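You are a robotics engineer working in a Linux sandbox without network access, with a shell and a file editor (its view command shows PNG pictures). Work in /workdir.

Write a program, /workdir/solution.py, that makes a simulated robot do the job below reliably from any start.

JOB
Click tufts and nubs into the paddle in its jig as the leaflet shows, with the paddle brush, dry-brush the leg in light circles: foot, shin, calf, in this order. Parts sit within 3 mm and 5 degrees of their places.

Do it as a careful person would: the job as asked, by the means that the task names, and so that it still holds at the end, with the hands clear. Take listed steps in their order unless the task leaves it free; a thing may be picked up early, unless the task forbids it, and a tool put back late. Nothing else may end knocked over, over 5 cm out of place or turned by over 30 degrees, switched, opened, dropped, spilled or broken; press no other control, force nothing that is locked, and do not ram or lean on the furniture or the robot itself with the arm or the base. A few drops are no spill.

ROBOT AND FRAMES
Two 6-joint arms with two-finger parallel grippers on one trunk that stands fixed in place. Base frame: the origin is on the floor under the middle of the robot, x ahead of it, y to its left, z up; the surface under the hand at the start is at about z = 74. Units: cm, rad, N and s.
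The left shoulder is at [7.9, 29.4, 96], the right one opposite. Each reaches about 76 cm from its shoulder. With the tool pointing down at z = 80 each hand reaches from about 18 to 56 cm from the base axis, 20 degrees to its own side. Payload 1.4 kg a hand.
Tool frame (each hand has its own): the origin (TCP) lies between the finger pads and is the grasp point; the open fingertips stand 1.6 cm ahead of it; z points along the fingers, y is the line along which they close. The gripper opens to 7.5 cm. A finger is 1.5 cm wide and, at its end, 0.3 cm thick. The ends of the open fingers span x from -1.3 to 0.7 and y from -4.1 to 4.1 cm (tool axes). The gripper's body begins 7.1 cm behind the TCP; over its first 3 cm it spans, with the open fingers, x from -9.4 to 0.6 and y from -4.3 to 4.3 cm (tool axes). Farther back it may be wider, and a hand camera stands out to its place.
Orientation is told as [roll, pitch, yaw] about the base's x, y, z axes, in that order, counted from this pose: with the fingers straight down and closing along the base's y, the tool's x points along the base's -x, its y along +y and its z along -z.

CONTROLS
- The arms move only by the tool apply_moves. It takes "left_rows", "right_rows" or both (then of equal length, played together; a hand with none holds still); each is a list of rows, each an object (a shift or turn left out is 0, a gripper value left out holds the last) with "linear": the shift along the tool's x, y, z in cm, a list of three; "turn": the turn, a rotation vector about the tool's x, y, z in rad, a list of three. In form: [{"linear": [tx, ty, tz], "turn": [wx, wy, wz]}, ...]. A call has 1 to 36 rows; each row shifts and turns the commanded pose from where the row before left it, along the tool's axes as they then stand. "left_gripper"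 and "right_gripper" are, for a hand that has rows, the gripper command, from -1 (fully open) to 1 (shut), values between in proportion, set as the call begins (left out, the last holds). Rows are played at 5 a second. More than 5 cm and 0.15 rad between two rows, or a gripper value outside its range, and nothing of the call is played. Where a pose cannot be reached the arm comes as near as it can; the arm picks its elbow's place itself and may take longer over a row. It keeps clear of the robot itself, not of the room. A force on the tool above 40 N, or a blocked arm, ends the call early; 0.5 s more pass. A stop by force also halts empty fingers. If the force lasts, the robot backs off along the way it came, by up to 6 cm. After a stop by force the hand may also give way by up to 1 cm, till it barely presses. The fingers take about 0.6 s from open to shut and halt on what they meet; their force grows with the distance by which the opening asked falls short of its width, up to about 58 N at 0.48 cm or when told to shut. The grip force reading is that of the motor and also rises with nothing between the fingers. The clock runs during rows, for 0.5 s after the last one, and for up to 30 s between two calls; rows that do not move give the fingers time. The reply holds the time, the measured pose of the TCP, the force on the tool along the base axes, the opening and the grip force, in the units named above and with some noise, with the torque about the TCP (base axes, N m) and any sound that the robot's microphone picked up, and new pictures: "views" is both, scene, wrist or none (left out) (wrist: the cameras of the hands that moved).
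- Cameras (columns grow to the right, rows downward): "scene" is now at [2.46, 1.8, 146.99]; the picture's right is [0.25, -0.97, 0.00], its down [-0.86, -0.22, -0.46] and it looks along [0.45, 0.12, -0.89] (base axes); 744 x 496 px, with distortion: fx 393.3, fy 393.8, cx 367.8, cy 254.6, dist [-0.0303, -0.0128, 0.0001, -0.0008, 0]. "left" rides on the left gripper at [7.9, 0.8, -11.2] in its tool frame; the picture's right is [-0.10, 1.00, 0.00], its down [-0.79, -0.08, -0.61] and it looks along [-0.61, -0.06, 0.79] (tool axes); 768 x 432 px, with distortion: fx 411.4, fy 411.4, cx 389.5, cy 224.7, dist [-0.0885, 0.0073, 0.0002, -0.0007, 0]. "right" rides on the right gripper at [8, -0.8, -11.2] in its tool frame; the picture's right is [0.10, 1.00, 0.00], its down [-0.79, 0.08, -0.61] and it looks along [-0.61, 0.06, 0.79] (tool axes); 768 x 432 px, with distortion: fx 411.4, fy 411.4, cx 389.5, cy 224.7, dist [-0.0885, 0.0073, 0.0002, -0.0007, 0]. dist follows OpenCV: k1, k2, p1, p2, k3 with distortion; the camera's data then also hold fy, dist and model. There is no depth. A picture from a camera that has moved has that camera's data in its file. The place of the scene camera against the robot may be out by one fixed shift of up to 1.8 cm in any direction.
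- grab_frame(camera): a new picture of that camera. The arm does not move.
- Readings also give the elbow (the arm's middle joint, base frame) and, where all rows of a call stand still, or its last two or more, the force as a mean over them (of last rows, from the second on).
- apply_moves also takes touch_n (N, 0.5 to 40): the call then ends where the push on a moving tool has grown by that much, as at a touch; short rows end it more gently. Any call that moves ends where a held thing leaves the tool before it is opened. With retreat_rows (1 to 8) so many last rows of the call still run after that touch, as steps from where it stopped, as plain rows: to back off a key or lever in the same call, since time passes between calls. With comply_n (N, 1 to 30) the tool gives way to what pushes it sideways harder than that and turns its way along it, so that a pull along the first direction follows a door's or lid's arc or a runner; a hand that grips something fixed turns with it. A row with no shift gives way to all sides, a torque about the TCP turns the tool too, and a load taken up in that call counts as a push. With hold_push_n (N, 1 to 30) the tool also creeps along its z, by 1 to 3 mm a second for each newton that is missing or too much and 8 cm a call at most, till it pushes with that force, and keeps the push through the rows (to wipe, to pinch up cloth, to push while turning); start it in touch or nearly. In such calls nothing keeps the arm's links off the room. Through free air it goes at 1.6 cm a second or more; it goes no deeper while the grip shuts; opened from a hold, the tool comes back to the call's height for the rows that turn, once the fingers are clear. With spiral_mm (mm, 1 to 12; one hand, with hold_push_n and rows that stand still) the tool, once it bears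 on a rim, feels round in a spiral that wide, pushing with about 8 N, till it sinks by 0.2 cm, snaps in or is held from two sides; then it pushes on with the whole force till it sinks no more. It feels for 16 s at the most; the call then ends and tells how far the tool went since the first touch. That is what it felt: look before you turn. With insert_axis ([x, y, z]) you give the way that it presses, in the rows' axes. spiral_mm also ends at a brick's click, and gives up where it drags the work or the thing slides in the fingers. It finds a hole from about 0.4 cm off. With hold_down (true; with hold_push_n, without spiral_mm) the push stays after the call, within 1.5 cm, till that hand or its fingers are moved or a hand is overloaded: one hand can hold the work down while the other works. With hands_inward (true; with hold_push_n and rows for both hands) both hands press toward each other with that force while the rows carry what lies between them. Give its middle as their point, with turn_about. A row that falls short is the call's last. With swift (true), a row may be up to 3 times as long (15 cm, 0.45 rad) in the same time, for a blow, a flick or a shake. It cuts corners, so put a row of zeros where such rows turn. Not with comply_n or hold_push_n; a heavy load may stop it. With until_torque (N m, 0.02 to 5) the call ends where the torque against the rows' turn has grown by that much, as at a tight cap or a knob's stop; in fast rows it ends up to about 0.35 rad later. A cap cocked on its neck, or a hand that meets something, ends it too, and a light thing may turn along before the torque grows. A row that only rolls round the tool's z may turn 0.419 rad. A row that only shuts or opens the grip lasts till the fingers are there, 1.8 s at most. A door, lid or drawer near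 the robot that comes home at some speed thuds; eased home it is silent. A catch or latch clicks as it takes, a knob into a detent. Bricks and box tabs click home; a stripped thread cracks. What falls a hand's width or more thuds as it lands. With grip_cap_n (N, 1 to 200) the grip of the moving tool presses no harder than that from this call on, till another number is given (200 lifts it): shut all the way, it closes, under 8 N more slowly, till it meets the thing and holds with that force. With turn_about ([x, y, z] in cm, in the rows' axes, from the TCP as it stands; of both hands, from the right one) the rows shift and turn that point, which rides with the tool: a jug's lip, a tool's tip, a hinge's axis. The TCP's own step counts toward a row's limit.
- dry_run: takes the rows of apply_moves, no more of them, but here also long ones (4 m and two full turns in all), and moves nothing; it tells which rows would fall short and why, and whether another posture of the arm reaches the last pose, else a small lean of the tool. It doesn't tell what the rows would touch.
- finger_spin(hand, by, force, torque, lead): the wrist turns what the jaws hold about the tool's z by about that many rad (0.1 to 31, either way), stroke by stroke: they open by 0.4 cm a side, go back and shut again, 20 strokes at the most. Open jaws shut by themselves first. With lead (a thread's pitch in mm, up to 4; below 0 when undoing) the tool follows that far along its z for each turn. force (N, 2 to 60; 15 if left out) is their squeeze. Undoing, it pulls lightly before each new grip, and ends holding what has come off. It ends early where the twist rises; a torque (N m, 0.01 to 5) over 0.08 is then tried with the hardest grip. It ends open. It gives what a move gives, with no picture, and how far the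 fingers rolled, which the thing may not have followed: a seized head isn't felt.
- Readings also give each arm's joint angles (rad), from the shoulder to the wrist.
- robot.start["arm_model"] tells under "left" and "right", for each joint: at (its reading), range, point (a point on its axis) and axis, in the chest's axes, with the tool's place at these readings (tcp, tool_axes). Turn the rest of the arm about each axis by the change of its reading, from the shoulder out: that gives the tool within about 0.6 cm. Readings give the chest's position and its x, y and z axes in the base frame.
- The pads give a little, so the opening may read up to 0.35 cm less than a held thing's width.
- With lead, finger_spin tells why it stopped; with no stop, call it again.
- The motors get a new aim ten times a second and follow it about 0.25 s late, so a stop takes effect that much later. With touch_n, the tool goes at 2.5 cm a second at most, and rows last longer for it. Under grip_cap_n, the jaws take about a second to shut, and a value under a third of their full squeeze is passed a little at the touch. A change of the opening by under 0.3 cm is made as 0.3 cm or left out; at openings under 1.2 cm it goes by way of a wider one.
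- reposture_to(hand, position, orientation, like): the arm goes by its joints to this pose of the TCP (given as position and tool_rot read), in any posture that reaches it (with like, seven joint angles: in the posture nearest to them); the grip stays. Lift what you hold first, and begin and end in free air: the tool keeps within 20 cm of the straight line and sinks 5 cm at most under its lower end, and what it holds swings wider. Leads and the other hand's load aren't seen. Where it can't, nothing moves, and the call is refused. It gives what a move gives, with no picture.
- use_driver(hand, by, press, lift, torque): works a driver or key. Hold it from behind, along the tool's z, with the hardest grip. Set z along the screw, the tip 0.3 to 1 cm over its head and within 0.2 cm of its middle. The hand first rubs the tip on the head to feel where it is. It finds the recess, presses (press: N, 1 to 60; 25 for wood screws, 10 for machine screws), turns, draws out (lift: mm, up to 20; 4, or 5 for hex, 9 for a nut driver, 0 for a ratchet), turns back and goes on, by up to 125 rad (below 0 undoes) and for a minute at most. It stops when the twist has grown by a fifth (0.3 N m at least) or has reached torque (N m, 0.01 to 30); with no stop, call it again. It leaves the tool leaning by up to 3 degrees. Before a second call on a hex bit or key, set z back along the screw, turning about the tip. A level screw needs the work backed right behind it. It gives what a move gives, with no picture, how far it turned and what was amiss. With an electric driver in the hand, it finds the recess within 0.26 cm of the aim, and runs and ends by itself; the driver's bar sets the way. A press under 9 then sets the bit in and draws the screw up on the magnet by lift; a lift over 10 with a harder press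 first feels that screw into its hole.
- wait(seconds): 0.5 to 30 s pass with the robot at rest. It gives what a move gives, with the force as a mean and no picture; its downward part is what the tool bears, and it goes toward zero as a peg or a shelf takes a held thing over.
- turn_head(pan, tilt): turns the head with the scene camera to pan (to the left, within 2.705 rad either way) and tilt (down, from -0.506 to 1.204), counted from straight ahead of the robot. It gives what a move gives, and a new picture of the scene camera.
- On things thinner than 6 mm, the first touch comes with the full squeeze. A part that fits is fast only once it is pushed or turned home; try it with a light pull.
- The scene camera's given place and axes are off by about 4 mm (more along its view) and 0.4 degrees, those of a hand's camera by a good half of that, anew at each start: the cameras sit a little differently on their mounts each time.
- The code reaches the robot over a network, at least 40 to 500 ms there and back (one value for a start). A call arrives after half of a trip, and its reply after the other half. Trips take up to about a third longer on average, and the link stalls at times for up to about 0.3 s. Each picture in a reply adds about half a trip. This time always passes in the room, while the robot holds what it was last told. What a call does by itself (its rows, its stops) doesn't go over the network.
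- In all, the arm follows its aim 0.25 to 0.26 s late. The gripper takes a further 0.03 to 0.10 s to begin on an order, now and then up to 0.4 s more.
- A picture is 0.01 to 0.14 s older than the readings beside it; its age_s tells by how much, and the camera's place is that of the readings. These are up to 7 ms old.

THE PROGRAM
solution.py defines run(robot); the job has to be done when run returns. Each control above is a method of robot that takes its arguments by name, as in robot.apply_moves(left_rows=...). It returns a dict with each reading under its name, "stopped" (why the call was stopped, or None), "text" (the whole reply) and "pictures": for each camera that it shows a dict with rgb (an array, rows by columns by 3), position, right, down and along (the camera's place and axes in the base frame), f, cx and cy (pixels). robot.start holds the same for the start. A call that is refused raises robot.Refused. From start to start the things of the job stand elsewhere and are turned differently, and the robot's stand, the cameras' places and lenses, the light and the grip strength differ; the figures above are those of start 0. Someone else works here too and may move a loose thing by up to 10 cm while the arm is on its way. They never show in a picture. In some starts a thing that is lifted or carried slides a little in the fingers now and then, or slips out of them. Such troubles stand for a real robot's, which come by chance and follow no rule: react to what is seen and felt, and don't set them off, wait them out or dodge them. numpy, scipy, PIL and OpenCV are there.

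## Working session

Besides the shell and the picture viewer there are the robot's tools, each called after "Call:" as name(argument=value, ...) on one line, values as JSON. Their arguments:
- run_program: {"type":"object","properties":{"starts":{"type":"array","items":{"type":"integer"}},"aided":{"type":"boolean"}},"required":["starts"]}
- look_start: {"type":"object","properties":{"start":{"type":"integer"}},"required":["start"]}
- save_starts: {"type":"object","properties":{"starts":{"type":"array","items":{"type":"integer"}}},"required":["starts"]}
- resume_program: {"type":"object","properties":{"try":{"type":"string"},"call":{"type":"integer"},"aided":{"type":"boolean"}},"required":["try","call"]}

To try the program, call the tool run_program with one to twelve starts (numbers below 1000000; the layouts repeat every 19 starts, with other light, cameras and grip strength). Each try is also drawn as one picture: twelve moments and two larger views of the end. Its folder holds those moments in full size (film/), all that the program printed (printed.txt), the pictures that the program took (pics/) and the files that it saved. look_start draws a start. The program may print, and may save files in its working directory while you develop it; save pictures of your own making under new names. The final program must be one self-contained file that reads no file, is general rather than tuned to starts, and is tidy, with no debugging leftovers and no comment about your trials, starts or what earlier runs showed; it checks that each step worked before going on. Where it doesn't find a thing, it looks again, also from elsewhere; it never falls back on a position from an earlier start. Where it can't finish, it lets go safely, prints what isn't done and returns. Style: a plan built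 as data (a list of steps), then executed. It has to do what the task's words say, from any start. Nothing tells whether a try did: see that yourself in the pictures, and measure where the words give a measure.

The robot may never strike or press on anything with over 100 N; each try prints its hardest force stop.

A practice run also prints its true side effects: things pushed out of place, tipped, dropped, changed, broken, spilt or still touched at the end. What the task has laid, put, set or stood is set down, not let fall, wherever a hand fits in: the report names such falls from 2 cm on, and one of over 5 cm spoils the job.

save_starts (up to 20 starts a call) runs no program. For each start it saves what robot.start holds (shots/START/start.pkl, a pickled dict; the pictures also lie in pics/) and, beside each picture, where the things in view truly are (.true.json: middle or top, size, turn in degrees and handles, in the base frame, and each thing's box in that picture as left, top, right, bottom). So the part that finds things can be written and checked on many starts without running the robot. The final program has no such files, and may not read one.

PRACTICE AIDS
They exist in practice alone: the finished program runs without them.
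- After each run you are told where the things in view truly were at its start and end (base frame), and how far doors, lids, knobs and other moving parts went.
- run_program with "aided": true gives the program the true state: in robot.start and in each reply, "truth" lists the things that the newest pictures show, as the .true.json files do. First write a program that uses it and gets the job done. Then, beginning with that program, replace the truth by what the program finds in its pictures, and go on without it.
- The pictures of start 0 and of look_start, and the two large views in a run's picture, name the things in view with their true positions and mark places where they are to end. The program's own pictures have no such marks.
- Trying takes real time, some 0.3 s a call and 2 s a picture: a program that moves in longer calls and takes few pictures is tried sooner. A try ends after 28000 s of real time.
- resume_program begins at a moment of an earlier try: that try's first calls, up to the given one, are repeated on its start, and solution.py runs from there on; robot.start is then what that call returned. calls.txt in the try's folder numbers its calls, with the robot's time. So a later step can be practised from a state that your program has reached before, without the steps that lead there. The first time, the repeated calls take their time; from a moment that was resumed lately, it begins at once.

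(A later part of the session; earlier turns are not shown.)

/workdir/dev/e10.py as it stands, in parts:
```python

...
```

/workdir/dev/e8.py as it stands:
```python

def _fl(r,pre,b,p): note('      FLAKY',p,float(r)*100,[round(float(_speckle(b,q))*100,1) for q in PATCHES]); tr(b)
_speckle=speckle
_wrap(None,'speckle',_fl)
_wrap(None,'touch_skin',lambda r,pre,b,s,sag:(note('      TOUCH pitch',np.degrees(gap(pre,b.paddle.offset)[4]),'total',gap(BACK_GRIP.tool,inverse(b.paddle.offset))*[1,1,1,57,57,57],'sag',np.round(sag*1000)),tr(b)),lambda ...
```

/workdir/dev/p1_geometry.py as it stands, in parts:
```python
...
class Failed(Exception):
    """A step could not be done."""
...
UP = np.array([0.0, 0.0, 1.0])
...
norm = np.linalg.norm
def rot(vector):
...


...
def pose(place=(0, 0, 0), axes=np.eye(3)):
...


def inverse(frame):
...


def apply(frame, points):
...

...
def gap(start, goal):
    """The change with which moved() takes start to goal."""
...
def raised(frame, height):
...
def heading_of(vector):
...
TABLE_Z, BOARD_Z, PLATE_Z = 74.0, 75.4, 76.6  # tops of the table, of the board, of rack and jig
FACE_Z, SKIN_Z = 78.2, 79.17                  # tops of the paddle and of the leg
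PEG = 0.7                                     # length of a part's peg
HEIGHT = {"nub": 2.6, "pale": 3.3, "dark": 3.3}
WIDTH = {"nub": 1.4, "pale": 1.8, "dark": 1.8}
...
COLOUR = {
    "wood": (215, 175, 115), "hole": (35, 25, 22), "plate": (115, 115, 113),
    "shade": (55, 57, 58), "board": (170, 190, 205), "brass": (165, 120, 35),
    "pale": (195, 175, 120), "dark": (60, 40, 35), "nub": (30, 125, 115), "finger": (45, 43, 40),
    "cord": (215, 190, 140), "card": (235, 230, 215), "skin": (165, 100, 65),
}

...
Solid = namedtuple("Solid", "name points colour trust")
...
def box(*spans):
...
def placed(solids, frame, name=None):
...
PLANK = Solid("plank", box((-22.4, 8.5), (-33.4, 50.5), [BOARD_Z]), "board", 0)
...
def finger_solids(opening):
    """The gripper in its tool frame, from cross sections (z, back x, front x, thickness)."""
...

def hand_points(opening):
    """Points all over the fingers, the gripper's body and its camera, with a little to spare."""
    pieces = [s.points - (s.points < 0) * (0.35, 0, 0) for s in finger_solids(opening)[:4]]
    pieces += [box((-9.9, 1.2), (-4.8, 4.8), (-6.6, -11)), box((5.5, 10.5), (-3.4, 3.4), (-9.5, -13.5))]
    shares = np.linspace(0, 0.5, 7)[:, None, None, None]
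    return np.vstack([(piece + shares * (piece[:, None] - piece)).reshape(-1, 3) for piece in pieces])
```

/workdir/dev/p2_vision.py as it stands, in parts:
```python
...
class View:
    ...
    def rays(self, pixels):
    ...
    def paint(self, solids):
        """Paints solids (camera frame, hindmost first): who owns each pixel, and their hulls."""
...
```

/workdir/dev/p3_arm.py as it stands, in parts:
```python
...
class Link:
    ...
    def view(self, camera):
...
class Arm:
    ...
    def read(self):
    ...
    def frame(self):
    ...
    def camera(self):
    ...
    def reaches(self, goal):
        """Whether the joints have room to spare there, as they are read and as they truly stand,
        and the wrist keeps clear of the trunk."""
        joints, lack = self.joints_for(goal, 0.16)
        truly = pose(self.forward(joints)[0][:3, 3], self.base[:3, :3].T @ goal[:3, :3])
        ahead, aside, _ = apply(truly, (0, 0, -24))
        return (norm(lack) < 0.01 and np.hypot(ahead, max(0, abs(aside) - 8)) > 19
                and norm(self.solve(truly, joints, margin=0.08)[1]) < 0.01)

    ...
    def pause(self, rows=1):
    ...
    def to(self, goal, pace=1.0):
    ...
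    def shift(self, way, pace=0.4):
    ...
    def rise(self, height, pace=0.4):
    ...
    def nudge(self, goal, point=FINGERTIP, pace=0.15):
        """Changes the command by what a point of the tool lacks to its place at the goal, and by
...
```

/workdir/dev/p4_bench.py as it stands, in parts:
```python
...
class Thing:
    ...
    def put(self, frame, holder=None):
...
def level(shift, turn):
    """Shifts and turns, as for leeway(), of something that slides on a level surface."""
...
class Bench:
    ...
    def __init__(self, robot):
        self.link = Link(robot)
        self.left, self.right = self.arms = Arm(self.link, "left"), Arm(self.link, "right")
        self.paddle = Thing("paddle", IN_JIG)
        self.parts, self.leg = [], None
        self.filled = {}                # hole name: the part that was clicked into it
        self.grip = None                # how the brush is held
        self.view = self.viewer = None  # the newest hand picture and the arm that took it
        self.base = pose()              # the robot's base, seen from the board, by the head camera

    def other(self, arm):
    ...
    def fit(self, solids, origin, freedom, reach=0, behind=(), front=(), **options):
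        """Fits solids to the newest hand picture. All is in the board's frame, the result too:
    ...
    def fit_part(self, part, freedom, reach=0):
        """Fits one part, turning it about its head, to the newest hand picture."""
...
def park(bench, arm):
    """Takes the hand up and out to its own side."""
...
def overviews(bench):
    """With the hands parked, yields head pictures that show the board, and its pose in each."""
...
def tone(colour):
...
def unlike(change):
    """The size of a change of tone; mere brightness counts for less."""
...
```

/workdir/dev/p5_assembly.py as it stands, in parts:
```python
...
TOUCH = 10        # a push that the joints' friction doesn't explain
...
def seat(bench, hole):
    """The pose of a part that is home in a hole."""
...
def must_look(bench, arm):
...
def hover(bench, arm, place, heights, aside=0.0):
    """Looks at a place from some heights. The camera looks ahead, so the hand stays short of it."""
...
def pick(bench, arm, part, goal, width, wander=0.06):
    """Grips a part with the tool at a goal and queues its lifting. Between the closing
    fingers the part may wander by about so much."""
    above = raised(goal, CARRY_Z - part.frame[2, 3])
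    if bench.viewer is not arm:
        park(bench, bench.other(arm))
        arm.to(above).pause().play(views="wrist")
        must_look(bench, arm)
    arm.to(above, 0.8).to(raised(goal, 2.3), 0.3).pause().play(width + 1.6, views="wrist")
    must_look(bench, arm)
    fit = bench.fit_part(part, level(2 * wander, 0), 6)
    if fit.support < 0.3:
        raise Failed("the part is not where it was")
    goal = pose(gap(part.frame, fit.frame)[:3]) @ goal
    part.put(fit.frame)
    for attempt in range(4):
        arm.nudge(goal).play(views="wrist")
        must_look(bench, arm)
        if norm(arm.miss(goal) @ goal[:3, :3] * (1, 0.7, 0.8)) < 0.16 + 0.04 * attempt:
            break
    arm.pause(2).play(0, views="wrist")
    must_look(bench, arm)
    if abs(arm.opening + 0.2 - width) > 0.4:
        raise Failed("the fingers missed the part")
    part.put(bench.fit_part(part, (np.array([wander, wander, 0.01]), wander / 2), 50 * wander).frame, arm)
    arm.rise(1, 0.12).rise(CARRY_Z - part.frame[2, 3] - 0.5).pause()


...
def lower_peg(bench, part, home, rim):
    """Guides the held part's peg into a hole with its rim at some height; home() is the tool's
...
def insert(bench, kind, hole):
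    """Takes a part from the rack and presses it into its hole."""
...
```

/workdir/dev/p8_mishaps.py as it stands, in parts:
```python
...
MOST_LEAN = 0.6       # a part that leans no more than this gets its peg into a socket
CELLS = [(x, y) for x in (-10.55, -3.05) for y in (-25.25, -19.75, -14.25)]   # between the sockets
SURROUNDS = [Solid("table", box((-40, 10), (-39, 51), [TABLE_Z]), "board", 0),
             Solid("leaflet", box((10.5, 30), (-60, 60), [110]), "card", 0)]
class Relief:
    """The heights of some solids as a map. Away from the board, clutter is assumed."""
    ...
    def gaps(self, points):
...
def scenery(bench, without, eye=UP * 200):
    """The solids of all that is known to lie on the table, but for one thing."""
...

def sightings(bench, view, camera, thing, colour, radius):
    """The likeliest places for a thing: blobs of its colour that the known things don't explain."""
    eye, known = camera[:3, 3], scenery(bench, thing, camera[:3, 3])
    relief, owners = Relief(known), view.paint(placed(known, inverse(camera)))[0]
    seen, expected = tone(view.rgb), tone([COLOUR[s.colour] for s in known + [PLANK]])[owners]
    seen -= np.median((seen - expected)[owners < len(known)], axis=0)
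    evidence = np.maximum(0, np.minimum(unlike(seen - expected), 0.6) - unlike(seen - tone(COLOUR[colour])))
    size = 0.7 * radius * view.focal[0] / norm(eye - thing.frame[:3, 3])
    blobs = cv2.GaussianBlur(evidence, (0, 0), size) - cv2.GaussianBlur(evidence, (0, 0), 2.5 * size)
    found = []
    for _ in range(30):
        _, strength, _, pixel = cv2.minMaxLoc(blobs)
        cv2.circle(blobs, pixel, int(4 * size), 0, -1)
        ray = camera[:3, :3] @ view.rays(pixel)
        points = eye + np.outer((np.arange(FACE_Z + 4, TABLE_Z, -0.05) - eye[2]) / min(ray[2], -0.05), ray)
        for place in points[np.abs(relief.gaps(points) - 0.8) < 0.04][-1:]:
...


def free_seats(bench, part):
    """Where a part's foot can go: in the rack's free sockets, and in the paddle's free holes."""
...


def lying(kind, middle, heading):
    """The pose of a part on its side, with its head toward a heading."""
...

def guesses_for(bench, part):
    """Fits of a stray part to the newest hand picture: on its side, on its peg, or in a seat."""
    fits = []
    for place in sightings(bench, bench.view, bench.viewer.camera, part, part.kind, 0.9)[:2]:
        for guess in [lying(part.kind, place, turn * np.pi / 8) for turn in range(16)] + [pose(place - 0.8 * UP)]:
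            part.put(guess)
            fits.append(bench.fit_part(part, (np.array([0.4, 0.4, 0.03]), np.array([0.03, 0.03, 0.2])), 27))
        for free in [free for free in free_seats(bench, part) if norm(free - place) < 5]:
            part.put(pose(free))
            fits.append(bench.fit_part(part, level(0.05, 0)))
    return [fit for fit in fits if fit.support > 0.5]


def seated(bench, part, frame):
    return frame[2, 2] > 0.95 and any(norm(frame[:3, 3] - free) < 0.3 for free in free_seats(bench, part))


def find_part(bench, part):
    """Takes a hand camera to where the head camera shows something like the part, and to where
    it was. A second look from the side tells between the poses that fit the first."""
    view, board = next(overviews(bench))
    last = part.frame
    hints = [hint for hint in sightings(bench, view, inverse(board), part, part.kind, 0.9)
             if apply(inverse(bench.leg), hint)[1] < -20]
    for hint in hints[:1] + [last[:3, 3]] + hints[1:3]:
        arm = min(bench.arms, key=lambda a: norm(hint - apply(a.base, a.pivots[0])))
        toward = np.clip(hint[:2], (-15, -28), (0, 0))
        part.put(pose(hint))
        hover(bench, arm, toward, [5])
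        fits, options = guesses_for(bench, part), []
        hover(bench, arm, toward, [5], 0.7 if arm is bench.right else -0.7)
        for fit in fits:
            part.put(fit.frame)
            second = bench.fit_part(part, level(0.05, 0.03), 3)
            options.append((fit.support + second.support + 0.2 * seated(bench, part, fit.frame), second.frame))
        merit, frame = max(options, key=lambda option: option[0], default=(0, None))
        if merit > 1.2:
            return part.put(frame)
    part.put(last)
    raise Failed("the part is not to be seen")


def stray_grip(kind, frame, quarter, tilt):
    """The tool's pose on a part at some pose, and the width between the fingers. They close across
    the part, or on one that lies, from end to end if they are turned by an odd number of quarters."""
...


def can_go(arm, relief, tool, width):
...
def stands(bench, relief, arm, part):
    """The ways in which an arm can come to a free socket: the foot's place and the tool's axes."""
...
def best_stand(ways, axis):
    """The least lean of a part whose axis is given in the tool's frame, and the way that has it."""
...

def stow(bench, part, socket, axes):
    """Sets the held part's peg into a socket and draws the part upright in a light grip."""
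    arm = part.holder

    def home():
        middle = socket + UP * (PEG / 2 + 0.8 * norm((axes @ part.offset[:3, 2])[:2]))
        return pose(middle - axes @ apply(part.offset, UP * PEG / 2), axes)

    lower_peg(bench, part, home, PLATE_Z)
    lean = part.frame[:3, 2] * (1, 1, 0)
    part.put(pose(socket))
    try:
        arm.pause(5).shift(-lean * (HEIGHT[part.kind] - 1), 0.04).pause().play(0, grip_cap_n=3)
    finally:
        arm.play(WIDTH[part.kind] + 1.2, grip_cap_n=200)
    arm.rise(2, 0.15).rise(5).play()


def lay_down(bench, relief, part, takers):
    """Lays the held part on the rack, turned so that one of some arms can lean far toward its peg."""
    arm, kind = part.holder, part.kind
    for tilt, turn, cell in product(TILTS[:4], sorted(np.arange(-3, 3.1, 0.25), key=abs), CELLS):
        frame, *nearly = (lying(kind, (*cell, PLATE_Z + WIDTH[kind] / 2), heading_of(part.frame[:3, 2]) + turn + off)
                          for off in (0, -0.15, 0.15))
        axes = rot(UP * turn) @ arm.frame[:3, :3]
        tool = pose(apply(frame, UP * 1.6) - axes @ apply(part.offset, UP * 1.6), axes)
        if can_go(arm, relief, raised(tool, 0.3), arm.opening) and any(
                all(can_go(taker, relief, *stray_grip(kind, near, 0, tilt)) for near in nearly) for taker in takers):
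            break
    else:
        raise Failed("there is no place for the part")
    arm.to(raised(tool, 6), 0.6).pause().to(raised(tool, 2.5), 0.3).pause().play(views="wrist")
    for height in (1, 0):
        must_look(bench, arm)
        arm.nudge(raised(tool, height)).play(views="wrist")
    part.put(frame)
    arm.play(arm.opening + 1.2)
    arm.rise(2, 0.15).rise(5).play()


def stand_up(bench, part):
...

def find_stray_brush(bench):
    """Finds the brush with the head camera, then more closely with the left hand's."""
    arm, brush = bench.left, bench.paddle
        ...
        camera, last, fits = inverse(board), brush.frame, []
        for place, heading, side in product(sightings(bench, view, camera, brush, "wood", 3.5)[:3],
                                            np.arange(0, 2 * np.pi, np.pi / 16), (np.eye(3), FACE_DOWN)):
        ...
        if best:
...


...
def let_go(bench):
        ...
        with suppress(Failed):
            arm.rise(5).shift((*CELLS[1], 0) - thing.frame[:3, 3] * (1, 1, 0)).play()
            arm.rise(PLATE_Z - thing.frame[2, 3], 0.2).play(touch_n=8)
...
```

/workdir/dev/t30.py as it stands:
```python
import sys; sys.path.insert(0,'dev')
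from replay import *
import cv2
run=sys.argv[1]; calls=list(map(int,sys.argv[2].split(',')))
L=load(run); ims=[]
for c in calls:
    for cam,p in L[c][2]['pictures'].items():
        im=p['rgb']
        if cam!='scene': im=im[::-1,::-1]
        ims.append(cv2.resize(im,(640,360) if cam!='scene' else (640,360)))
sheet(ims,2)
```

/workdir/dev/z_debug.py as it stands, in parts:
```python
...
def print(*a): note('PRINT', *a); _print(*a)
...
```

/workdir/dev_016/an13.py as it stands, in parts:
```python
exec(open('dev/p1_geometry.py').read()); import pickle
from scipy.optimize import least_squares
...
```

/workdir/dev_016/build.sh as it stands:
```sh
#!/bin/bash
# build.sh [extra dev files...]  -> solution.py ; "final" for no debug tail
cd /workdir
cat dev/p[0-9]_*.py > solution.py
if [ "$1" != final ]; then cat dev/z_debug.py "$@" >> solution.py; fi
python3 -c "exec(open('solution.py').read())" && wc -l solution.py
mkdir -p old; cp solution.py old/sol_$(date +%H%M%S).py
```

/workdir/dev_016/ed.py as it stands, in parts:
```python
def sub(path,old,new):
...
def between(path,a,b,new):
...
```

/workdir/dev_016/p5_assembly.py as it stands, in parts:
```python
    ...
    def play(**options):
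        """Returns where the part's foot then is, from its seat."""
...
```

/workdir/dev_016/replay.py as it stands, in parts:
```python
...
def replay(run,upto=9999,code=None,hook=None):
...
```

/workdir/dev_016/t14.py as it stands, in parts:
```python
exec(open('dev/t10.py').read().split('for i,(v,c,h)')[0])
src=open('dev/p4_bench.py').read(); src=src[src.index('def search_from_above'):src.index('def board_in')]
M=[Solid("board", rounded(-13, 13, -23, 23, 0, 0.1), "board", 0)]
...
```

```bash
cd /workdir; python3 - <<'EOF'
import sys; sys.path.insert(0,'dev')
from ed import *
between('p1_geometry.py','def hand_points(opening):',None,'''def hand_points(opening):
    """Points all over the fingers, the gripper's body and its camera, with a little to spare."""
    pieces = [s.points - (s.points < 0) * (0.35, 0, 0) for s in finger_solids(opening)[:4]]
    pieces += [box((-10.1, 1.2), (-4.8, 4.8), (-5.3, -11)), box((5.5, 10.5), (-3.4, 3.4), (-9.5, -13.5))]
    shares = np.linspace((0, 1), (1, 0), 11)
    return np.vstack(np.kron(np.kron(shares, shares), shares) @ pieces)


''')
sub('p1_geometry.py','''"skin": (165, 100, 65),
''','''"skin": (165, 100, 65), "lit dark": (100, 70, 58),
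''')
sub('p3_arm.py','''        and the wrist keeps clear of the trunk."""''','''        and the arm keeps clear of the trunk."""''')
sub('p3_arm.py','''> 19
''','''> 19 and joints[0] < 1.22
''')
between('p8_mishaps.py','def sightings(','def free_seats','''def sightings(bench, view, camera, thing, height=0.8):
    """The likeliest places for a thing, at a height above what it rests on: blobs of its colours
    that the known things don't explain."""
    eye, known = camera[:3, 3], scenery(bench, thing, camera[:3, 3])
    relief, owners = Relief(known), view.paint(placed(known, inverse(camera)))[0]
    seen, expected = tone(view.rgb), tone([COLOUR[s.colour] for s in known + [PLANK]])[owners]
    seen -= np.median((seen - expected)[owners < len(known)], axis=0)
    radius, *colours = LOOKS[thing.kind]
    mismatch = np.min([unlike(seen - tone(COLOUR[colour])) for colour in colours], axis=0)
    evidence = np.maximum(0, np.minimum(unlike(seen - expected), 0.6) - mismatch)
    size = 0.7 * radius * view.focal[0] / norm(eye - thing.frame[:3, 3])
    blobs = cv2.GaussianBlur(evidence, (0, 0), size) - cv2.GaussianBlur(evidence, (0, 0), 2.5 * size)
    found = []
    for _ in range(40):
        _, strength, _, pixel = cv2.minMaxLoc(blobs)
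        cv2.circle(blobs, pixel, int(4 * size), 0, -1)
        ray = camera[:3, :3] @ view.rays(pixel)
        heights = np.array([TABLE_Z, BOARD_Z, PLATE_Z, FACE_Z, SKIN_Z]) + height
        points = eye + np.outer((heights - eye[2]) / min(ray[2], -0.05), ray)
        found += [(strength / (20 + norm(place - thing.frame[:3, 3])), place)
                  for place in points[np.abs(relief.gaps(points) - height) < 0.25]]
    return [place for _, place in sorted(found, key=lambda entry: -entry[0])]


''')
between('p8_mishaps.py','def guesses_for(','def seated','''def guesses_for(bench, part):
    """Fits of a stray part to the newest hand picture: on its side, on its peg, or in a seat."""
    half = UP * HEIGHT[part.kind] / 2
    low, high = (sightings(bench, bench.view, bench.viewer.camera, part, height)[:2] for height in (0.8, half[2]))
    fits = []
    for guess in ([lying(part.kind, place, turn * np.pi / 8) for place in low for turn in range(16)]
                  + [pose(place - half) for place in high]):
        part.put(guess)
        fits.append(bench.fit_part(part, (np.array([0.4, 0.4, 0.03]), np.array([0.03, 0.03, 0.2])), 27))
    for free in free_seats(bench, part):
        if any(norm(free - place) < 5 for place in low + high):
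            part.put(pose(free))
            fits.append(bench.fit_part(part, level(0.05, 0)))
    others = np.array([apply(other.frame, half) for other in bench.parts if other is not part])
    return [fit for fit in fits if fit.support > 0.5 and norm(others - apply(fit.frame, half), axis=1).min() > 1.2]


''')
sub('p8_mishaps.py','''SURROUNDS = [Solid("table", box((-40, 10)''','''LOOKS = {"nub": (0.9, "nub"), "pale": (0.9, "pale", "brass"), "dark": (0.9, "dark", "lit dark", "brass"),
         "paddle": (3.5, "wood")}     # a thing's radius and colours
SURROUNDS = [Solid("floor", box((-45, 0), (-39, 51), [0]), "board", 0),
             Solid("table", box((-26, 10)''')
EOF
dev/build.sh dev/r0.py dev/e8.py
cat > dev/t32.py <<'EOF'
import sys; sys.path.insert(0,'dev')
from replay import *
import io, contextlib
src=open('dev/p8_mishaps.py').read()
for run in sys.argv[1:]:
    res=[]
    def hook(i,G):
        if i==0 and 'sightings' in G and not G.get('_h'):
            G['_h']=1; N=dict(G); N['COLOUR']['lit dark']=(100,70,58); exec(src,N); old=G['sightings']
            def s(b,view,camera,thing,*a):
                r=old(b,view,camera,thing,*a); n=N['sightings'](b,view,camera,thing)
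                T=[G['apply'](b.left.base if view.size[0]==744 else b.viewer.base,t['centre']) for t in b.link.reply['truth'] if thing.kind in t['name']]
                O=np.array([G['apply'](p.frame,(0,0,1.5)) for p in b.parts if p is not thing])
                T=sorted(T,key=lambda t:-np.linalg.norm(O-t,axis=1).min())
                if T and np.linalg.norm(O-T[0],axis=1).min()>2:
                    rk=lambda L:next((str(k) for k,p in enumerate(L) if np.linalg.norm((p-T[0])[:2])<2.7),'X')
                    res.append(('H' if view.size[0]==744 else 'w')+thing.kind[0]+rk(r)+'>'+rk(n))
                return r
            G['sightings']=s
    with contextlib.redirect_stdout(io.StringIO()): replay(run,hook=hook)
    print(run,*res,flush=True)
EOF
(python3 dev/t32.py 019_start3 019_start16 019_start14 018_start0 018_start1 &  python3 dev/t32.py 019_start7 019_start10 018_start2 018_start8; wait) 2>&1 | cut -c1-400
```

```text
1717 solution.py
019_start7 Hn0>0 wn0>0 Hn0>0 wn0>0 HdX>0 wd0>0 HdX>X wd0>0 Hp0>0 wp0>0 Hp0>0 wp0>0 Hp0>0 wp0>0 Hp0>0 wp0>0
019_start3 HnX>X wn0>0 Hn0>0 wn0>0 Hn0>0 wn0>0 Hn0>0 wn0>0 Hn0>0 wn0>0 HdX>0 wd8>0 wd14>0 wdX>0 wdX>4 HdX>0 wd9>0 wdX>0 wdX>0 wdX>4 HdX>0 wd9>0 wd15>0 wdX>0 wdX>3
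019_start16 Hn0>0 wnX>X
019_start10 Hn0>0 wn0>0 Hn0>0 wn0>0 Hn0>0 wn0>0 Hn0>0 wn0>0 Hn0>0 wn0>0 Hn0>0 wn0>0 Hn0>0 wn0>0 Hd0>0 wd0>0 HdX>0 wd0>0 Hp0>0 wp0>0 Hp0>0 wp0>0 Hp0>0 wp0>0 Hp0>0 wp0>0
019_start14 Hn0>0 wn0>0 Hn0>0 wn0>0 HdX>0 wd0>0 HdX>0 wd1>0 HdX>X wd1>0 Hp0>0 wp0>0 Hp0>0 wp0>0 Hp0>0 wp0>0
018_start0 Hp0>0 wp0>0 Hp0>0 wp0>0
018_start2 Hp0>0 wp0>0 Hp0>0 wp0>0 Hp0>0 wp0>0 Hp0>0 wp0>0 Hn0>0 wn0>0 Hn0>0 wn0>0 Hd0>0 wd0>0
018_start1 Hp0>0 wp0>0 Hp0>0 wp0>0 Hp0>0 wp0>0 Hp0>0 wp0>0 Hp0>0 wp0>0
018_start8 Hp0>0 wp0>0 Hp0>0 wp0>0
```

```bash
cd /workdir; python3 dev/t30.py 019_start16 23,24
```

```text
(no output)
```

View /workdir/v/a.png

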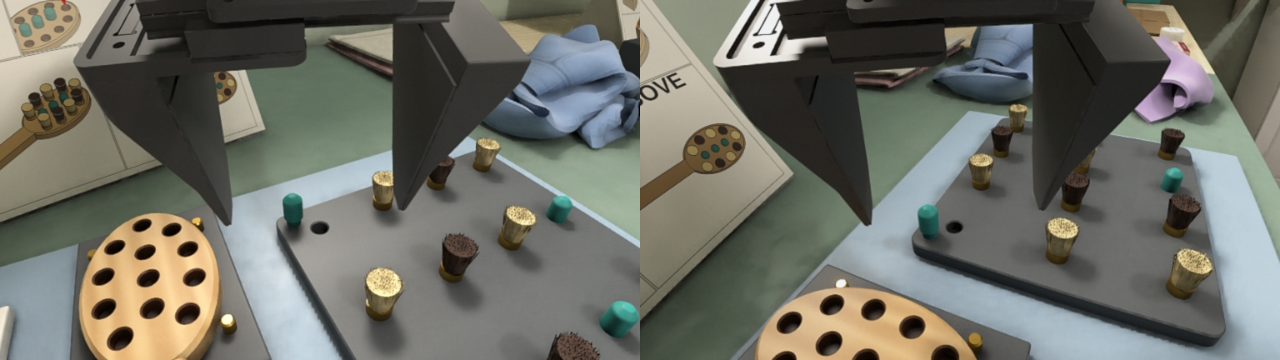

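```bash
cd /workdir; python3 - <<'EOF'
import sys; sys.path.insert(0,'dev')
from ed import *
between('p8_mishaps.py','def find_part(','def stray_grip','''def find_part(bench, part):
    """Takes a hand camera to where the head camera shows something like the part, and to where
    it was. Each further look, from another side, tells between the poses that fit the one before."""
    view, board = next(overviews(bench))
    last = part.frame
    hints = [hint for hint in sightings(bench, view, inverse(board), part) if apply(inverse(bench.leg), hint)[1] < -20]
    for hint in hints[:1] + [last[:3, 3]] + hints[1:3]:
        arm = min(bench.arms, key=lambda a: norm(hint - apply(a.base, a.pivots[0])))
        fits = []
        for aside in np.array([0, 0.7, 0.2]) * (1 if arm is bench.right else -1):
            part.put(pose(hint))
            hover(bench, arm, np.clip(hint[:2], (-15, -28), (0, 0)), [5], aside)
            options = []
            for fit in fits:
                part.put(fit.frame)
                again = bench.fit_part(part, level(0.05, 0.03), 3)
                options.append((fit.support + again.support + 0.2 * seated(bench, part, fit.frame), again.frame))
            merit, frame = max(options, key=lambda option: option[0], default=(0, pose(hint)))
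            part.put(frame)
            if merit > 1.2:
                return
            fits = guesses_for(bench, part)
    part.put(last)
    raise Failed("the part is not to be seen")


''')
between('p8_mishaps.py','def stow(','def find_stray_brush','''def stow(bench, part, socket, axes):
    """Sets the held part's peg into a socket and draws the part upright in a light grip."""
    arm, gripped = part.holder, UP * (HEIGHT[part.kind] - 1)

    def home():
        lean = axes @ part.offset[:3, 2] * (1, 1, 0)
        middle = socket + UP * PEG / 2 + norm(lean) * (0.8 * UP - 0.25 * lean)
        return pose(middle - axes @ apply(part.offset, UP * PEG / 2), axes)

    lower_peg(bench, part, home, PLATE_Z)
    way = socket + gripped - apply(part.frame, gripped)
    part.put(pose(socket))
    try:
        arm.pause(5).shift(way, 0.04).pause().play(0, grip_cap_n=3)
    finally:
        arm.play(WIDTH[part.kind] + 1.2, grip_cap_n=200)
    arm.rise(2, 0.15).rise(5).play()


def lay_down(bench, relief, part, takers):
    """Lays the held part down, turned so that one of some arms can lean far toward its peg."""
    arm, kind = part.holder, part.kind
    for tilt, cell, turn in product(TILTS[1:5], CELLS, sorted(np.arange(-3, 3.1, 0.25), key=abs)):
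        frame, *nearly = (lying(kind, cell + UP * WIDTH[kind] / 2, heading_of(part.frame[:3, 2]) + turn + off)
                          for off in (0, -0.15, 0.15))
        axes = rot(UP * turn) @ arm.frame[:3, :3]
        tool = pose(apply(frame, UP * 1.6) - axes @ apply(part.offset, UP * 1.6), axes)
        if can_go(arm, relief, raised(tool, 0.3), arm.opening) and any(
                all(can_go(taker, relief, *stray_grip(kind, near, 0, tilt)) for near in nearly) for taker in takers):
            break
    else:
        raise Failed("there is no place for the part")
    arm.to(raised(tool, 6), 0.6).pause().to(raised(tool, 2.5), 0.3).pause().play(views="wrist")
    for height in (1, 0):
        must_look(bench, arm)
        arm.nudge(raised(tool, height)).play(views="wrist")
    part.put(frame)
    arm.play(arm.opening + 1.2)
    arm.rise(2, 0.15).rise(5).play()


def take_stray_part(bench, relief, part, ways):
    """Picks a part up with the grip that gets it most nearly upright, rather not one tried before."""
    options = []
    for arm, quarter, tilt in product(bench.arms, range(4), TILTS):
        tool, width = stray_grip(part.kind, part.frame, quarter, tilt)
        if can_go(arm, relief, tool, width):
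            lean = best_stand(ways[arm], part.frame[:3, 2] @ tool[:3, :3])[0]
            tries = sum(norm(gap(tool, old) * np.repeat([1, 5], 3)) < 1.2 for old in bench.grips_tried)
            options.append(((lean if lean < MOST_LEAN else width) + 0.1 * abs(tilt - 0.2) + tries, arm, tool, width))
    if not options:
        raise Failed("no hand gets at the part")
    _, arm, tool, width = min(options, key=lambda option: option[0])
    bench.grips_tried.append(tool)
    park(bench, bench.other(arm))
    arm.to(raised(tool, 8), 0.7).pause().play(views="wrist")
    must_look(bench, arm)
    pick(bench, arm, part, tool, width, 0.2)


def stand_up(bench, part):
    """Gets a stray part to stand in a socket. A hand takes it leaning one way and sets it in
    leaning the other; where there is no room for that, it first lays the part down elsewhere."""
    for _ in range(6):
        if not part.holder:
            find_part(bench, part)
            if seated(bench, part, part.frame):
                part.astray = False
                return
        relief = Relief(scenery(bench, part))
        ways = {arm: stands(bench, relief, arm, part) for arm in bench.arms}
        if not part.holder:
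            take_stray_part(bench, relief, part, ways)
        lean, way = best_stand(ways[part.holder], part.offset[:3, 2])
        if lean < MOST_LEAN + 0.15:
            stow(bench, part, *way)
        else:
            lay_down(bench, relief, part, [arm for arm in bench.arms if ways[arm]])
    raise Failed("the part doesn't stand in a socket")


''')
sub('p8_mishaps.py','''CELLS = [(x, y) for x in (-10.55, -3.05) for y in (-25.25, -19.75, -14.25)]   # between the sockets
''','''CELLS = np.array([(x, y, z) for x, z in ((-10.55, PLATE_Z), (-3.05, PLATE_Z), (-19.3, BOARD_Z))
                  for y in (-25.25, -19.75, -14.25)])     # between the sockets, and before the rack
''')
sub('p8_mishaps.py','''arm.rise(5).shift((*CELLS[1], 0) - thing.frame[:3, 3] * (1, 1, 0)).play()''','''arm.rise(5).shift((CELLS[1] - thing.frame[:3, 3]) * (1, 1, 0)).play()''')
sub('p8_mishaps.py','''brush, "wood", 3.5)[:3]''','''brush, 1.6)[:3]''')
sub('p4_bench.py','''        self.view = self.viewer''','''        self.grips_tried = []           # tool poses at which stray parts were gripped
        self.view = self.viewer''')
sub('p5_assembly.py','''            break
    arm.pause(2).play(0, views="wrist")''','''            break
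        if arm.push > 1.5 * TOUCH:
            raise Failed("something is in the fingers' way")
    arm.pause(2).play(0, views="wrist")''')
EOF
cat > dev/e12.py <<'EOF'

TILTS=(0.1,0.1,0.1,0.1,0.1,0.3,0.45,0.55,0.65,0.75); MOST_LEAN=1.15; _skipped.append(1)
EOF
dev/build.sh dev/r0.py dev/e8.py dev/e10.py dev/e12.py; cat dev/mock.py | head -40
```

```text
1752 solution.py
"""kinematic dry run of the brush steps: no pictures; prints clearances. usage: mock.py cx cy"""
import sys; sys.path.insert(0,'/workdir/dev'); from replay import *
exec(open('/workdir/solution.py').read())
from scipy.spatial import cKDTree
class M:
    class Refused(Exception): pass
    def __init__(s): s.start=dict(load('010_start0')[0][2]); s.start.pop('truth',0); s.r=dict(s.start); s.rows=0
    def apply_moves(s,**k):
        side='left' if 'left_rows' in k else 'right'; a=getattr(b,side); T=a.read; o=b.other(a); keep=a.joints
        if side+'_gripper' in k: s.r[side+'_opening']=max(3.75*(1-k[side+'_gripper']),2.34 if side=='left' else 1.5); b.link.reply[side+'_opening']=s.r[side+'_opening']
        lo=far=mg=hh=bh=99; xm=-99
        for row in k[side+'_rows']:
            T=T@moved(pose(),np.r_[row['linear'],row.get('turn',[0,0,0])]); a.joints=a.solve(T,a.joints)[0]
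            P=np.vstack([x.points[::3] for x in b.brush_solids(UP*200)]); H=hand(a)
            mine=np.vstack([H,P]) if b.paddle.holder is a else H
            lo=min(lo,mine[:,2].min()); xm=max(xm,mine[:,0].max()); mg=min(mg,(a.joints-a.limits[:,0]).min(),(a.limits[:,1]-a.joints).min())
            hh=min(hh,cKDTree(hand(o)).query(H)[0].min())
            if b.paddle.holder: bh=min(bh,cKDTree(hand(b.other(b.paddle.holder))).query(P)[0].min())
        s.rows+=len(k[side+'_rows'])
        print('  %s rows %d low %.1f xmax %.1f margin %.2f hands %.1f brush-other %.1f'%(side,len(k[side+'_rows']),lo,xm,mg,hh,bh),a.joints)
        s.r[side+'_position']=T[:3,3]; s.r[side+'_tool_rot']=Rotation.from_matrix(T[:3,:3]@TOOL_DOWN).as_euler('xyz'); s.r[side+'_joint angles']=np.insert(a.joints,2,0); s.r['text']=''
        return dict(s.r)
def hand(a):
    P=[]
    for x in finger_solids(a.opening):
        p=x.points; P.append((p[:,None,None]+np.linspace(0,1,7)[:,None]*(p[None,:,None]-p[:,None,None])).reshape(-1,3))
    P.append(np.array(list(product((6.5,9.5),(-2,2),(-13,-10)))))
    return apply(a.frame,np.vstack(P))
b=Bench(M()); C=list(map(float,sys.argv[1:3]))
for a in b.arms: a.base=pose((-C[0],-C[1],0))
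Bench.look=lambda *a:True; find_brush=look_at_leg=lambda *a:True
assume(b); b.leg=pose((-6.9,29,SKIN_Z))
for a in b.arms: park(b,a)
exec(sys.argv[3])
```

Call:
run_program(starts=[3,16,14,10], aided=true)

```text
start 3: the program ran to its end; ended at 18 s after 8 calls; force stops 0; side effects: none; picture: runs/021_start3/film.png
truly, at the start (base frame, cm): massage nub middle [32.0, -7.2, 77.2], turned -90.0 degrees; massage nub middle [39.5, -12.7, 77.2], turned -90.0 degrees; massage nub middle [47.0, 3.8, 77.2], turned -90.0 degrees; pale bristle tuft middle [32.0, 3.8, 77.5], turned -90.0 degrees; dark bristle tuft middle [39.5, -1.7, 77.5], turned -90.0 degrees; pale bristle tuft middle [47.0, -12.7, 77.5], turned -90.0 degrees; dark bristle tuft middle [32.0, -12.7, 77.5], turned -90.0 degrees; pale bristle tuft middle [39.5, -7.2, 77.5], turned -90.0 degrees; dark bristle tuft middle [47.0, -7.2, 77.5], turned -90.0 degrees; pale bristle tuft middle [47.0, -1.7, 77.5], turned -90.0 degrees; dark bristle tuft middle [32.0, -1.7, 77.5], turned -90.0 degrees; pale bristle tuft middle [39.5, 3.8, 77.5], turned -90.0 degrees; paddle brush middle [39.3, 15.3, 77.4], turned -90.0 degrees; practice leg middle [39.5, 44.3, 77.3], turned -90.0 degrees; purple face cloth middle [30.3, -36.5, 76.8], its own corners [[32.5, -25.3, 74.3], [36.1, -37.0, 74.5], [26.8, -48.0, 74.3], [36.6, -34.8, 78.6]], 21% lying open; brush work board middle [39.5, 23.8, 75.7], turned -90.0 degrees
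truly, at the end (base frame, cm): massage nub middle [32.0, -7.2, 77.2], turned -90.0 degrees; massage nub middle [39.5, -12.7, 77.2], turned -90.0 degrees; massage nub middle [47.0, 3.8, 77.2], turned -90.0 degrees; pale bristle tuft middle [32.0, 3.8, 77.5], turned -90.0 degrees; dark bristle tuft middle [39.5, -1.7, 77.5], turned -90.0 degrees; pale bristle tuft middle [47.0, -12.7, 77.5], turned -90.0 degrees; dark bristle tuft middle [32.0, -12.7, 77.5], turned -90.0 degrees; pale bristle tuft middle [39.5, -7.2, 77.5], turned -90.0 degrees; dark bristle tuft middle [47.0, -7.2, 77.5], turned -90.0 degrees; pale bristle tuft middle [47.0, -1.7, 77.5], turned -90.0 degrees; dark bristle tuft middle [32.0, -1.7, 77.5], turned -90.0 degrees; pale bristle tuft middle [39.5, 3.8, 77.5], turned -90.0 degrees; paddle brush middle [39.3, 15.3, 77.4], turned -90.0 degrees; practice leg middle [39.5, 44.3, 77.3], turned -90.0 degrees; brush work board middle [39.5, 23.8, 75.7], turned -90.0 degrees; purple face cloth middle [30.3, -36.5, 76.8], its own corners [[32.5, -25.3, 74.3], [36.1, -37.0, 74.5], [26.8, -48.0, 74.3], [36.6, -34.8, 78.6]], 21% lying open
e "solution.py", line 1012, in insert
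    heading, grip = way_in(bench, arm, kind, hole, tilt)
                    ~~~~~~^^^^^^^^^^^^^^^^^^^^^^^^^^^^^^
  File "solution.py", line 872, in way_in
    fingers = hand_points(WIDTH[kind] + 0.2)
  File "solution.py", line 204, in hand_points
    return np.vstack(np.kron(np.kron(shares, shares), shares) @ pieces)
                     ~~~~~~~~~~~~~~~~~~~~~~~~~~~~~~~~~~~~~~~~~^~~~~~~~
ValueError: setting an array element with a sequence. The requested array has an inhomogeneous shape after 1 dimensions. The detected shape was (6,) + inhomogeneous part.

start 16: the program ran to its end; ended at 24 s after 9 calls; force stops 0; side effects: none; picture: runs/021_start16/film.png
truly, at the start (base frame, cm): massage nub middle [42.0, -2.2, 77.2], turned -90.0 degrees; massage nub middle [49.5, -7.7, 77.2], turned -90.0 degrees; massage nub middle [57.0, 8.8, 77.2], turned -90.0 degrees; pale bristle tuft middle [42.0, 8.8, 77.5], turned -90.0 degrees; dark bristle tuft middle [49.5, 3.3, 77.5], turned -90.0 degrees; pale bristle tuft middle [57.0, -7.7, 77.5], turned -90.0 degrees; dark bristle tuft middle [42.0, -7.7, 77.5], turned -90.0 degrees; pale bristle tuft middle [49.5, -2.2, 77.5], turned -90.0 degrees; dark bristle tuft middle [57.0, -2.2, 77.5], turned -90.0 degrees; pale bristle tuft middle [57.0, 3.3, 77.5], turned -90.0 degrees; dark bristle tuft middle [42.0, 3.3, 77.5], turned -90.0 degrees; pale bristle tuft middle [49.5, 8.8, 77.5], turned -90.0 degrees; paddle brush middle [49.3, 20.3, 77.4], turned -90.0 degrees; practice leg middle [49.5, 49.3, 77.3], turned -90.0 degrees; purple face cloth middle [40.2, -31.6, 76.8], its own corners [[42.5, -20.3, 74.3], [46.1, -32.0, 74.5], [36.8, -43.0, 74.3], [46.6, -29.8, 78.6]], 21% lying open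; brush work board middle [49.5, 28.8, 75.7], turned -90.0 degrees
truly, at the end (base frame, cm): massage nub middle [42.0, -2.2, 77.2], turned -90.0 degrees; massage nub middle [49.5, -7.7, 77.2], turned -90.0 degrees; massage nub middle [57.0, 8.8, 77.2], turned -90.0 degrees; pale bristle tuft middle [42.0, 8.8, 77.5], turned -90.0 degrees; dark bristle tuft middle [49.5, 3.3, 77.5], turned -90.0 degrees; pale bristle tuft middle [57.0, -7.7, 77.5], turned -90.0 degrees; dark bristle tuft middle [42.0, -7.7, 77.5], turned -90.0 degrees; pale bristle tuft middle [49.5, -2.2, 77.5], turned -90.0 degrees; dark bristle tuft middle [57.0, -2.2, 77.5], turned -90.0 degrees; pale bristle tuft middle [57.0, 3.3, 77.5], turned -90.0 degrees; dark bristle tuft middle [42.0, 3.3, 77.5], turned -90.0 degrees; pale bristle tuft middle [49.5, 8.8, 77.5], turned -90.0 degrees; paddle brush middle [49.3, 20.3, 77.4], turned -90.0 degrees; practice leg middle [49.5, 49.3, 77.3], turned -90.0 degrees; brush work board middle [49.5, 28.8, 75.7], turned -90.0 degrees; rose soap pack middle [37.5, -54.5, 75.4], turned -87.0 degrees
e "solution.py", line 1012, in insert
    heading, grip = way_in(bench, arm, kind, hole, tilt)
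                    ~~~~~~^^^^^^^^^^^^^^^^^^^^^^^^^^^^^^
  File "solution.py", line 872, in way_in
    fingers = hand_points(WIDTH[kind] + 0.2)
  File "solution.py", line 204, in hand_points
    return np.vstack(np.kron(np.kron(shares, shares), shares) @ pieces)
                     ~~~~~~~~~~~~~~~~~~~~~~~~~~~~~~~~~~~~~~~~~^~~~~~~~
ValueError: setting an array element with a sequence. The requested array has an inhomogeneous shape after 1 dimensions. The detected shape was (6,) + inhomogeneous part.

start 14: the program ran to its end; ended at 26 s after 9 calls; force stops 0; side effects: none; picture: runs/021_start14/film.png
truly, at the start (base frame, cm): massage nub middle [32.0, -2.2, 77.2], turned -90.0 degrees; massage nub middle [39.5, -7.7, 77.2], turned -90.0 degrees; massage nub middle [47.0, 8.8, 77.2], turned -90.0 degrees; pale bristle tuft middle [32.0, 8.8, 77.5], turned -90.0 degrees; dark bristle tuft middle [39.5, 3.3, 77.5], turned -90.0 degrees; pale bristle tuft middle [47.0, -7.7, 77.5], turned -90.0 degrees; dark bristle tuft middle [32.0, -7.7, 77.5], turned -90.0 degrees; pale bristle tuft middle [39.5, -2.2, 77.5], turned -90.0 degrees; dark bristle tuft middle [47.0, -2.2, 77.5], turned -90.0 degrees; pale bristle tuft middle [47.0, 3.3, 77.5], turned -90.0 degrees; dark bristle tuft middle [32.0, 3.3, 77.5], turned -90.0 degrees; pale bristle tuft middle [39.5, 8.8, 77.5], turned -90.0 degrees; paddle brush middle [39.3, 20.3, 77.4], turned -90.0 degrees; practice leg middle [39.5, 49.3, 77.3], turned -90.0 degrees; brush work board middle [39.5, 28.8, 75.7], turned -90.0 degrees; purple face cloth middle [30.3, -31.5, 76.8], its own corners [[32.5, -20.3, 74.3], [36.1, -32.0, 74.5], [26.8, -43.0, 74.3], [36.6, -29.8, 78.6]], 21%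 lying open
truly, at the end (base frame, cm): massage nub middle [32.0, -2.2, 77.2], turned -90.0 degrees; massage nub middle [39.5, -7.7, 77.2], turned -90.0 degrees; massage nub middle [47.0, 8.8, 77.2], turned -90.0 degrees; pale bristle tuft middle [32.0, 8.8, 77.5], turned -90.0 degrees; dark bristle tuft middle [39.5, 3.3, 77.5], turned -90.0 degrees; pale bristle tuft middle [47.0, -7.7, 77.5], turned -90.0 degrees; dark bristle tuft middle [32.0, -7.7, 77.5], turned -90.0 degrees; pale bristle tuft middle [39.5, -2.2, 77.5], turned -90.0 degrees; dark bristle tuft middle [47.0, -2.2, 77.5], turned -90.0 degrees; pale bristle tuft middle [47.0, 3.3, 77.5], turned -90.0 degrees; dark bristle tuft middle [32.0, 3.3, 77.5], turned -90.0 degrees; pale bristle tuft middle [39.5, 8.8, 77.5], turned -90.0 degrees; paddle brush middle [39.3, 20.3, 77.4], turned -90.0 degrees; practice leg middle [39.5, 49.3, 77.3], turned -90.0 degrees; brush work board middle [39.5, 28.8, 75.7], turned -90.0 degrees; rose soap pack middle [27.5, -54.5, 75.4], turned -87.0 degrees
e "solution.py", line 1012, in insert
    heading, grip = way_in(bench, arm, kind, hole, tilt)
                    ~~~~~~^^^^^^^^^^^^^^^^^^^^^^^^^^^^^^
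  File "solution.py", line 872, in way_in
    fingers = hand_points(WIDTH[kind] + 0.2)
  File "solution.py", line 204, in hand_points
    return np.vstack(np.kron(np.kron(shares, shares), shares) @ pieces)
                     ~~~~~~~~~~~~~~~~~~~~~~~~~~~~~~~~~~~~~~~~~^~~~~~~~
ValueError: setting an array element with a sequence. The requested array has an inhomogeneous shape after 1 dimensions. The detected shape was (6,) + inhomogeneous part.

start 10: the program ran to its end; ended at 24 s after 9 calls; force stops 0; side effects: none; picture: runs/021_start10/film.png
truly, at the start (base frame, cm): massage nub middle [42.0, -17.2, 77.2], turned -90.0 degrees; massage nub middle [49.5, -22.7, 77.2], turned -90.0 degrees; massage nub middle [57.0, -6.2, 77.2], turned -90.0 degrees; pale bristle tuft middle [42.0, -6.2, 77.5], turned -90.0 degrees; dark bristle tuft middle [49.5, -11.7, 77.5], turned -90.0 degrees; pale bristle tuft middle [57.0, -22.7, 77.5], turned -90.0 degrees; dark bristle tuft middle [42.0, -22.7, 77.5], turned -90.0 degrees; pale bristle tuft middle [49.5, -17.2, 77.5], turned -90.0 degrees; dark bristle tuft middle [57.0, -17.2, 77.5], turned -90.0 degrees; pale bristle tuft middle [57.0, -11.7, 77.5], turned -90.0 degrees; dark bristle tuft middle [42.0, -11.7, 77.5], turned -90.0 degrees; pale bristle tuft middle [49.5, -6.2, 77.5], turned -90.0 degrees; paddle brush middle [49.3, 5.3, 77.4], turned -90.0 degrees; practice leg middle [49.5, 34.3, 77.3], turned -90.0 degrees; purple face cloth middle [40.3, -46.5, 76.8], its own corners [[42.5, -35.3, 74.3], [46.1, -47.0, 74.5], [36.8, -57.9, 74.3], [46.6, -44.8, 78.6]], 21% lying open; brush work board middle [49.5, 13.8, 75.7], turned -90.0 degrees
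truly, at the end (base frame, cm): massage nub middle [42.0, -17.2, 77.2], turned -90.0 degrees; massage nub middle [49.5, -22.7, 77.2], turned -90.0 degrees; massage nub middle [57.0, -6.2, 77.2], turned -90.0 degrees; pale bristle tuft middle [42.0, -6.2, 77.5], turned -90.0 degrees; dark bristle tuft middle [49.5, -11.7, 77.5], turned -90.0 degrees; pale bristle tuft middle [57.0, -22.7, 77.5], turned -90.0 degrees; dark bristle tuft middle [42.0, -22.7, 77.5], turned -90.0 degrees; pale bristle tuft middle [49.5, -17.2, 77.5], turned -90.0 degrees; dark bristle tuft middle [57.0, -17.2, 77.5], turned -90.0 degrees; pale bristle tuft middle [57.0, -11.7, 77.5], turned -90.0 degrees; dark bristle tuft middle [42.0, -11.7, 77.5], turned -90.0 degrees; pale bristle tuft middle [49.5, -6.2, 77.5], turned -90.0 degrees; paddle brush middle [49.3, 5.3, 77.4], turned -90.0 degrees; practice leg middle [49.5, 34.3, 77.3], turned -90.0 degrees; brush work board middle [49.5, 13.8, 75.7], turned -90.0 degrees; purple face cloth middle [40.3, -46.5, 76.8], its own corners [[42.5, -35.3, 74.3], [46.1, -47.0, 74.5], [36.8, -57.9, 74.3], [46.6, -44.8, 78.6]], 21% lying open
e "solution.py", line 1012, in insert
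    heading, grip = way_in(bench, arm, kind, hole, tilt)
                    ~~~~~~^^^^^^^^^^^^^^^^^^^^^^^^^^^^^^
  File "solution.py", line 872, in way_in
    fingers = hand_points(WIDTH[kind] + 0.2)
  File "solution.py", line 204, in hand_points
    return np.vstack(np.kron(np.kron(shares, shares), shares) @ pieces)
                     ~~~~~~~~~~~~~~~~~~~~~~~~~~~~~~~~~~~~~~~~~^~~~~~~~
ValueError: setting an array element with a sequence. The requested array has an inhomogeneous shape after 1 dimensions. The detected shape was (6,) + inhomogeneous part.
```

```bash
cd /workdir; python3 - <<'EOF'
import sys; sys.path.insert(0,'dev')
from ed import *
sub('p1_geometry.py','''    pieces = [s.points - (s.points < 0) * (0.35, 0, 0) for s in finger_solids(opening)[:4]]''','''    pieces = [(s.points - (s.points < 0) * (0.35, 0, 0))[:8] for s in finger_solids(opening)[:4]]''')
EOF
cat > dev/smoke.py <<'EOF'
"""smoke.py RUN:upto ... : replays old logs through the current solution.py"""
import sys; sys.path.insert(0,'/workdir/dev')
from replay import *
for a in sys.argv[1:]:
    r,u=a.split(':'); t=time.time(); G,b=replay(r,int(u),'/workdir/solution.py')
    print(r,round(time.time()-t),[l.strip()[:70] for l in G['_OUT'] if not l.startswith('  ') or 'FOUND' in l][-7:])
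EOF
dev/build.sh dev/r0.py dev/e8.py dev/e10.py dev/e12.py; python3 dev/smoke.py 019_start14:46 019_start16:26
```

```text
1752 solution.py
Mishap while trying to click a nub part into the middle far hole: test drop.
kdir/solution.py", line 1539, in take_stray_part
    must_look(bench, arm)
    ~~~~~~~~~^^^^^^^^^^^^
  File "/workdir/solution.py", line 886, in must_look
    if not bench.look(arm):
           ~~~~~~~~~~^^^^^
  File "/workdir/solution.py", line 1669, in g
    r = f(*a, **k)
  File "/workdir/solution.py", line 661, in look
    self.view, self.viewer = self.link.view(arm.side), arm
                             ~~~~~~~~~~~~~~^^^^^^^^^^
  File "/workdir/solution.py", line 385, in view
    return View(self.reply["pictures"][camera])
                ~~~~~~~~~~~~~~~~~~~~~~^^^^^^^^
KeyError: 'right'

019_start14 6 ['PRINT Mishap while trying to click a nub part into the middle far hole', 'RECOVER', '== click a nub part into the middle far hole', 'FIND_PART', 'FOUND [-14.20 -22.61 77.38] [-0.66 0.75 -0.02]', 'Traceback (most recent call last):\n  File "/workdir/solution.py", line', 'PRINT kdir/solution.py", line 1539, in take_stray_part\n    must_look(b']
Mishap while trying to click a nub part into the middle far hole: test drop.
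Mishap while trying to click a nub part into the middle far hole: the part is not where it was.
019_start16 6 ['RECOVER', '== click a nub part into the middle far hole', 'FIND_PART', 'FOUND [1.96 -10.06 77.90] [0.02 -0.00 1.00]', 'PICK left nub [1.94 -10.05 76.60] [0.07 0.45 1.40 0.20]', 'PRINT Mishap while trying to click a nub part into the middle far hole', 'RECOVER']
```

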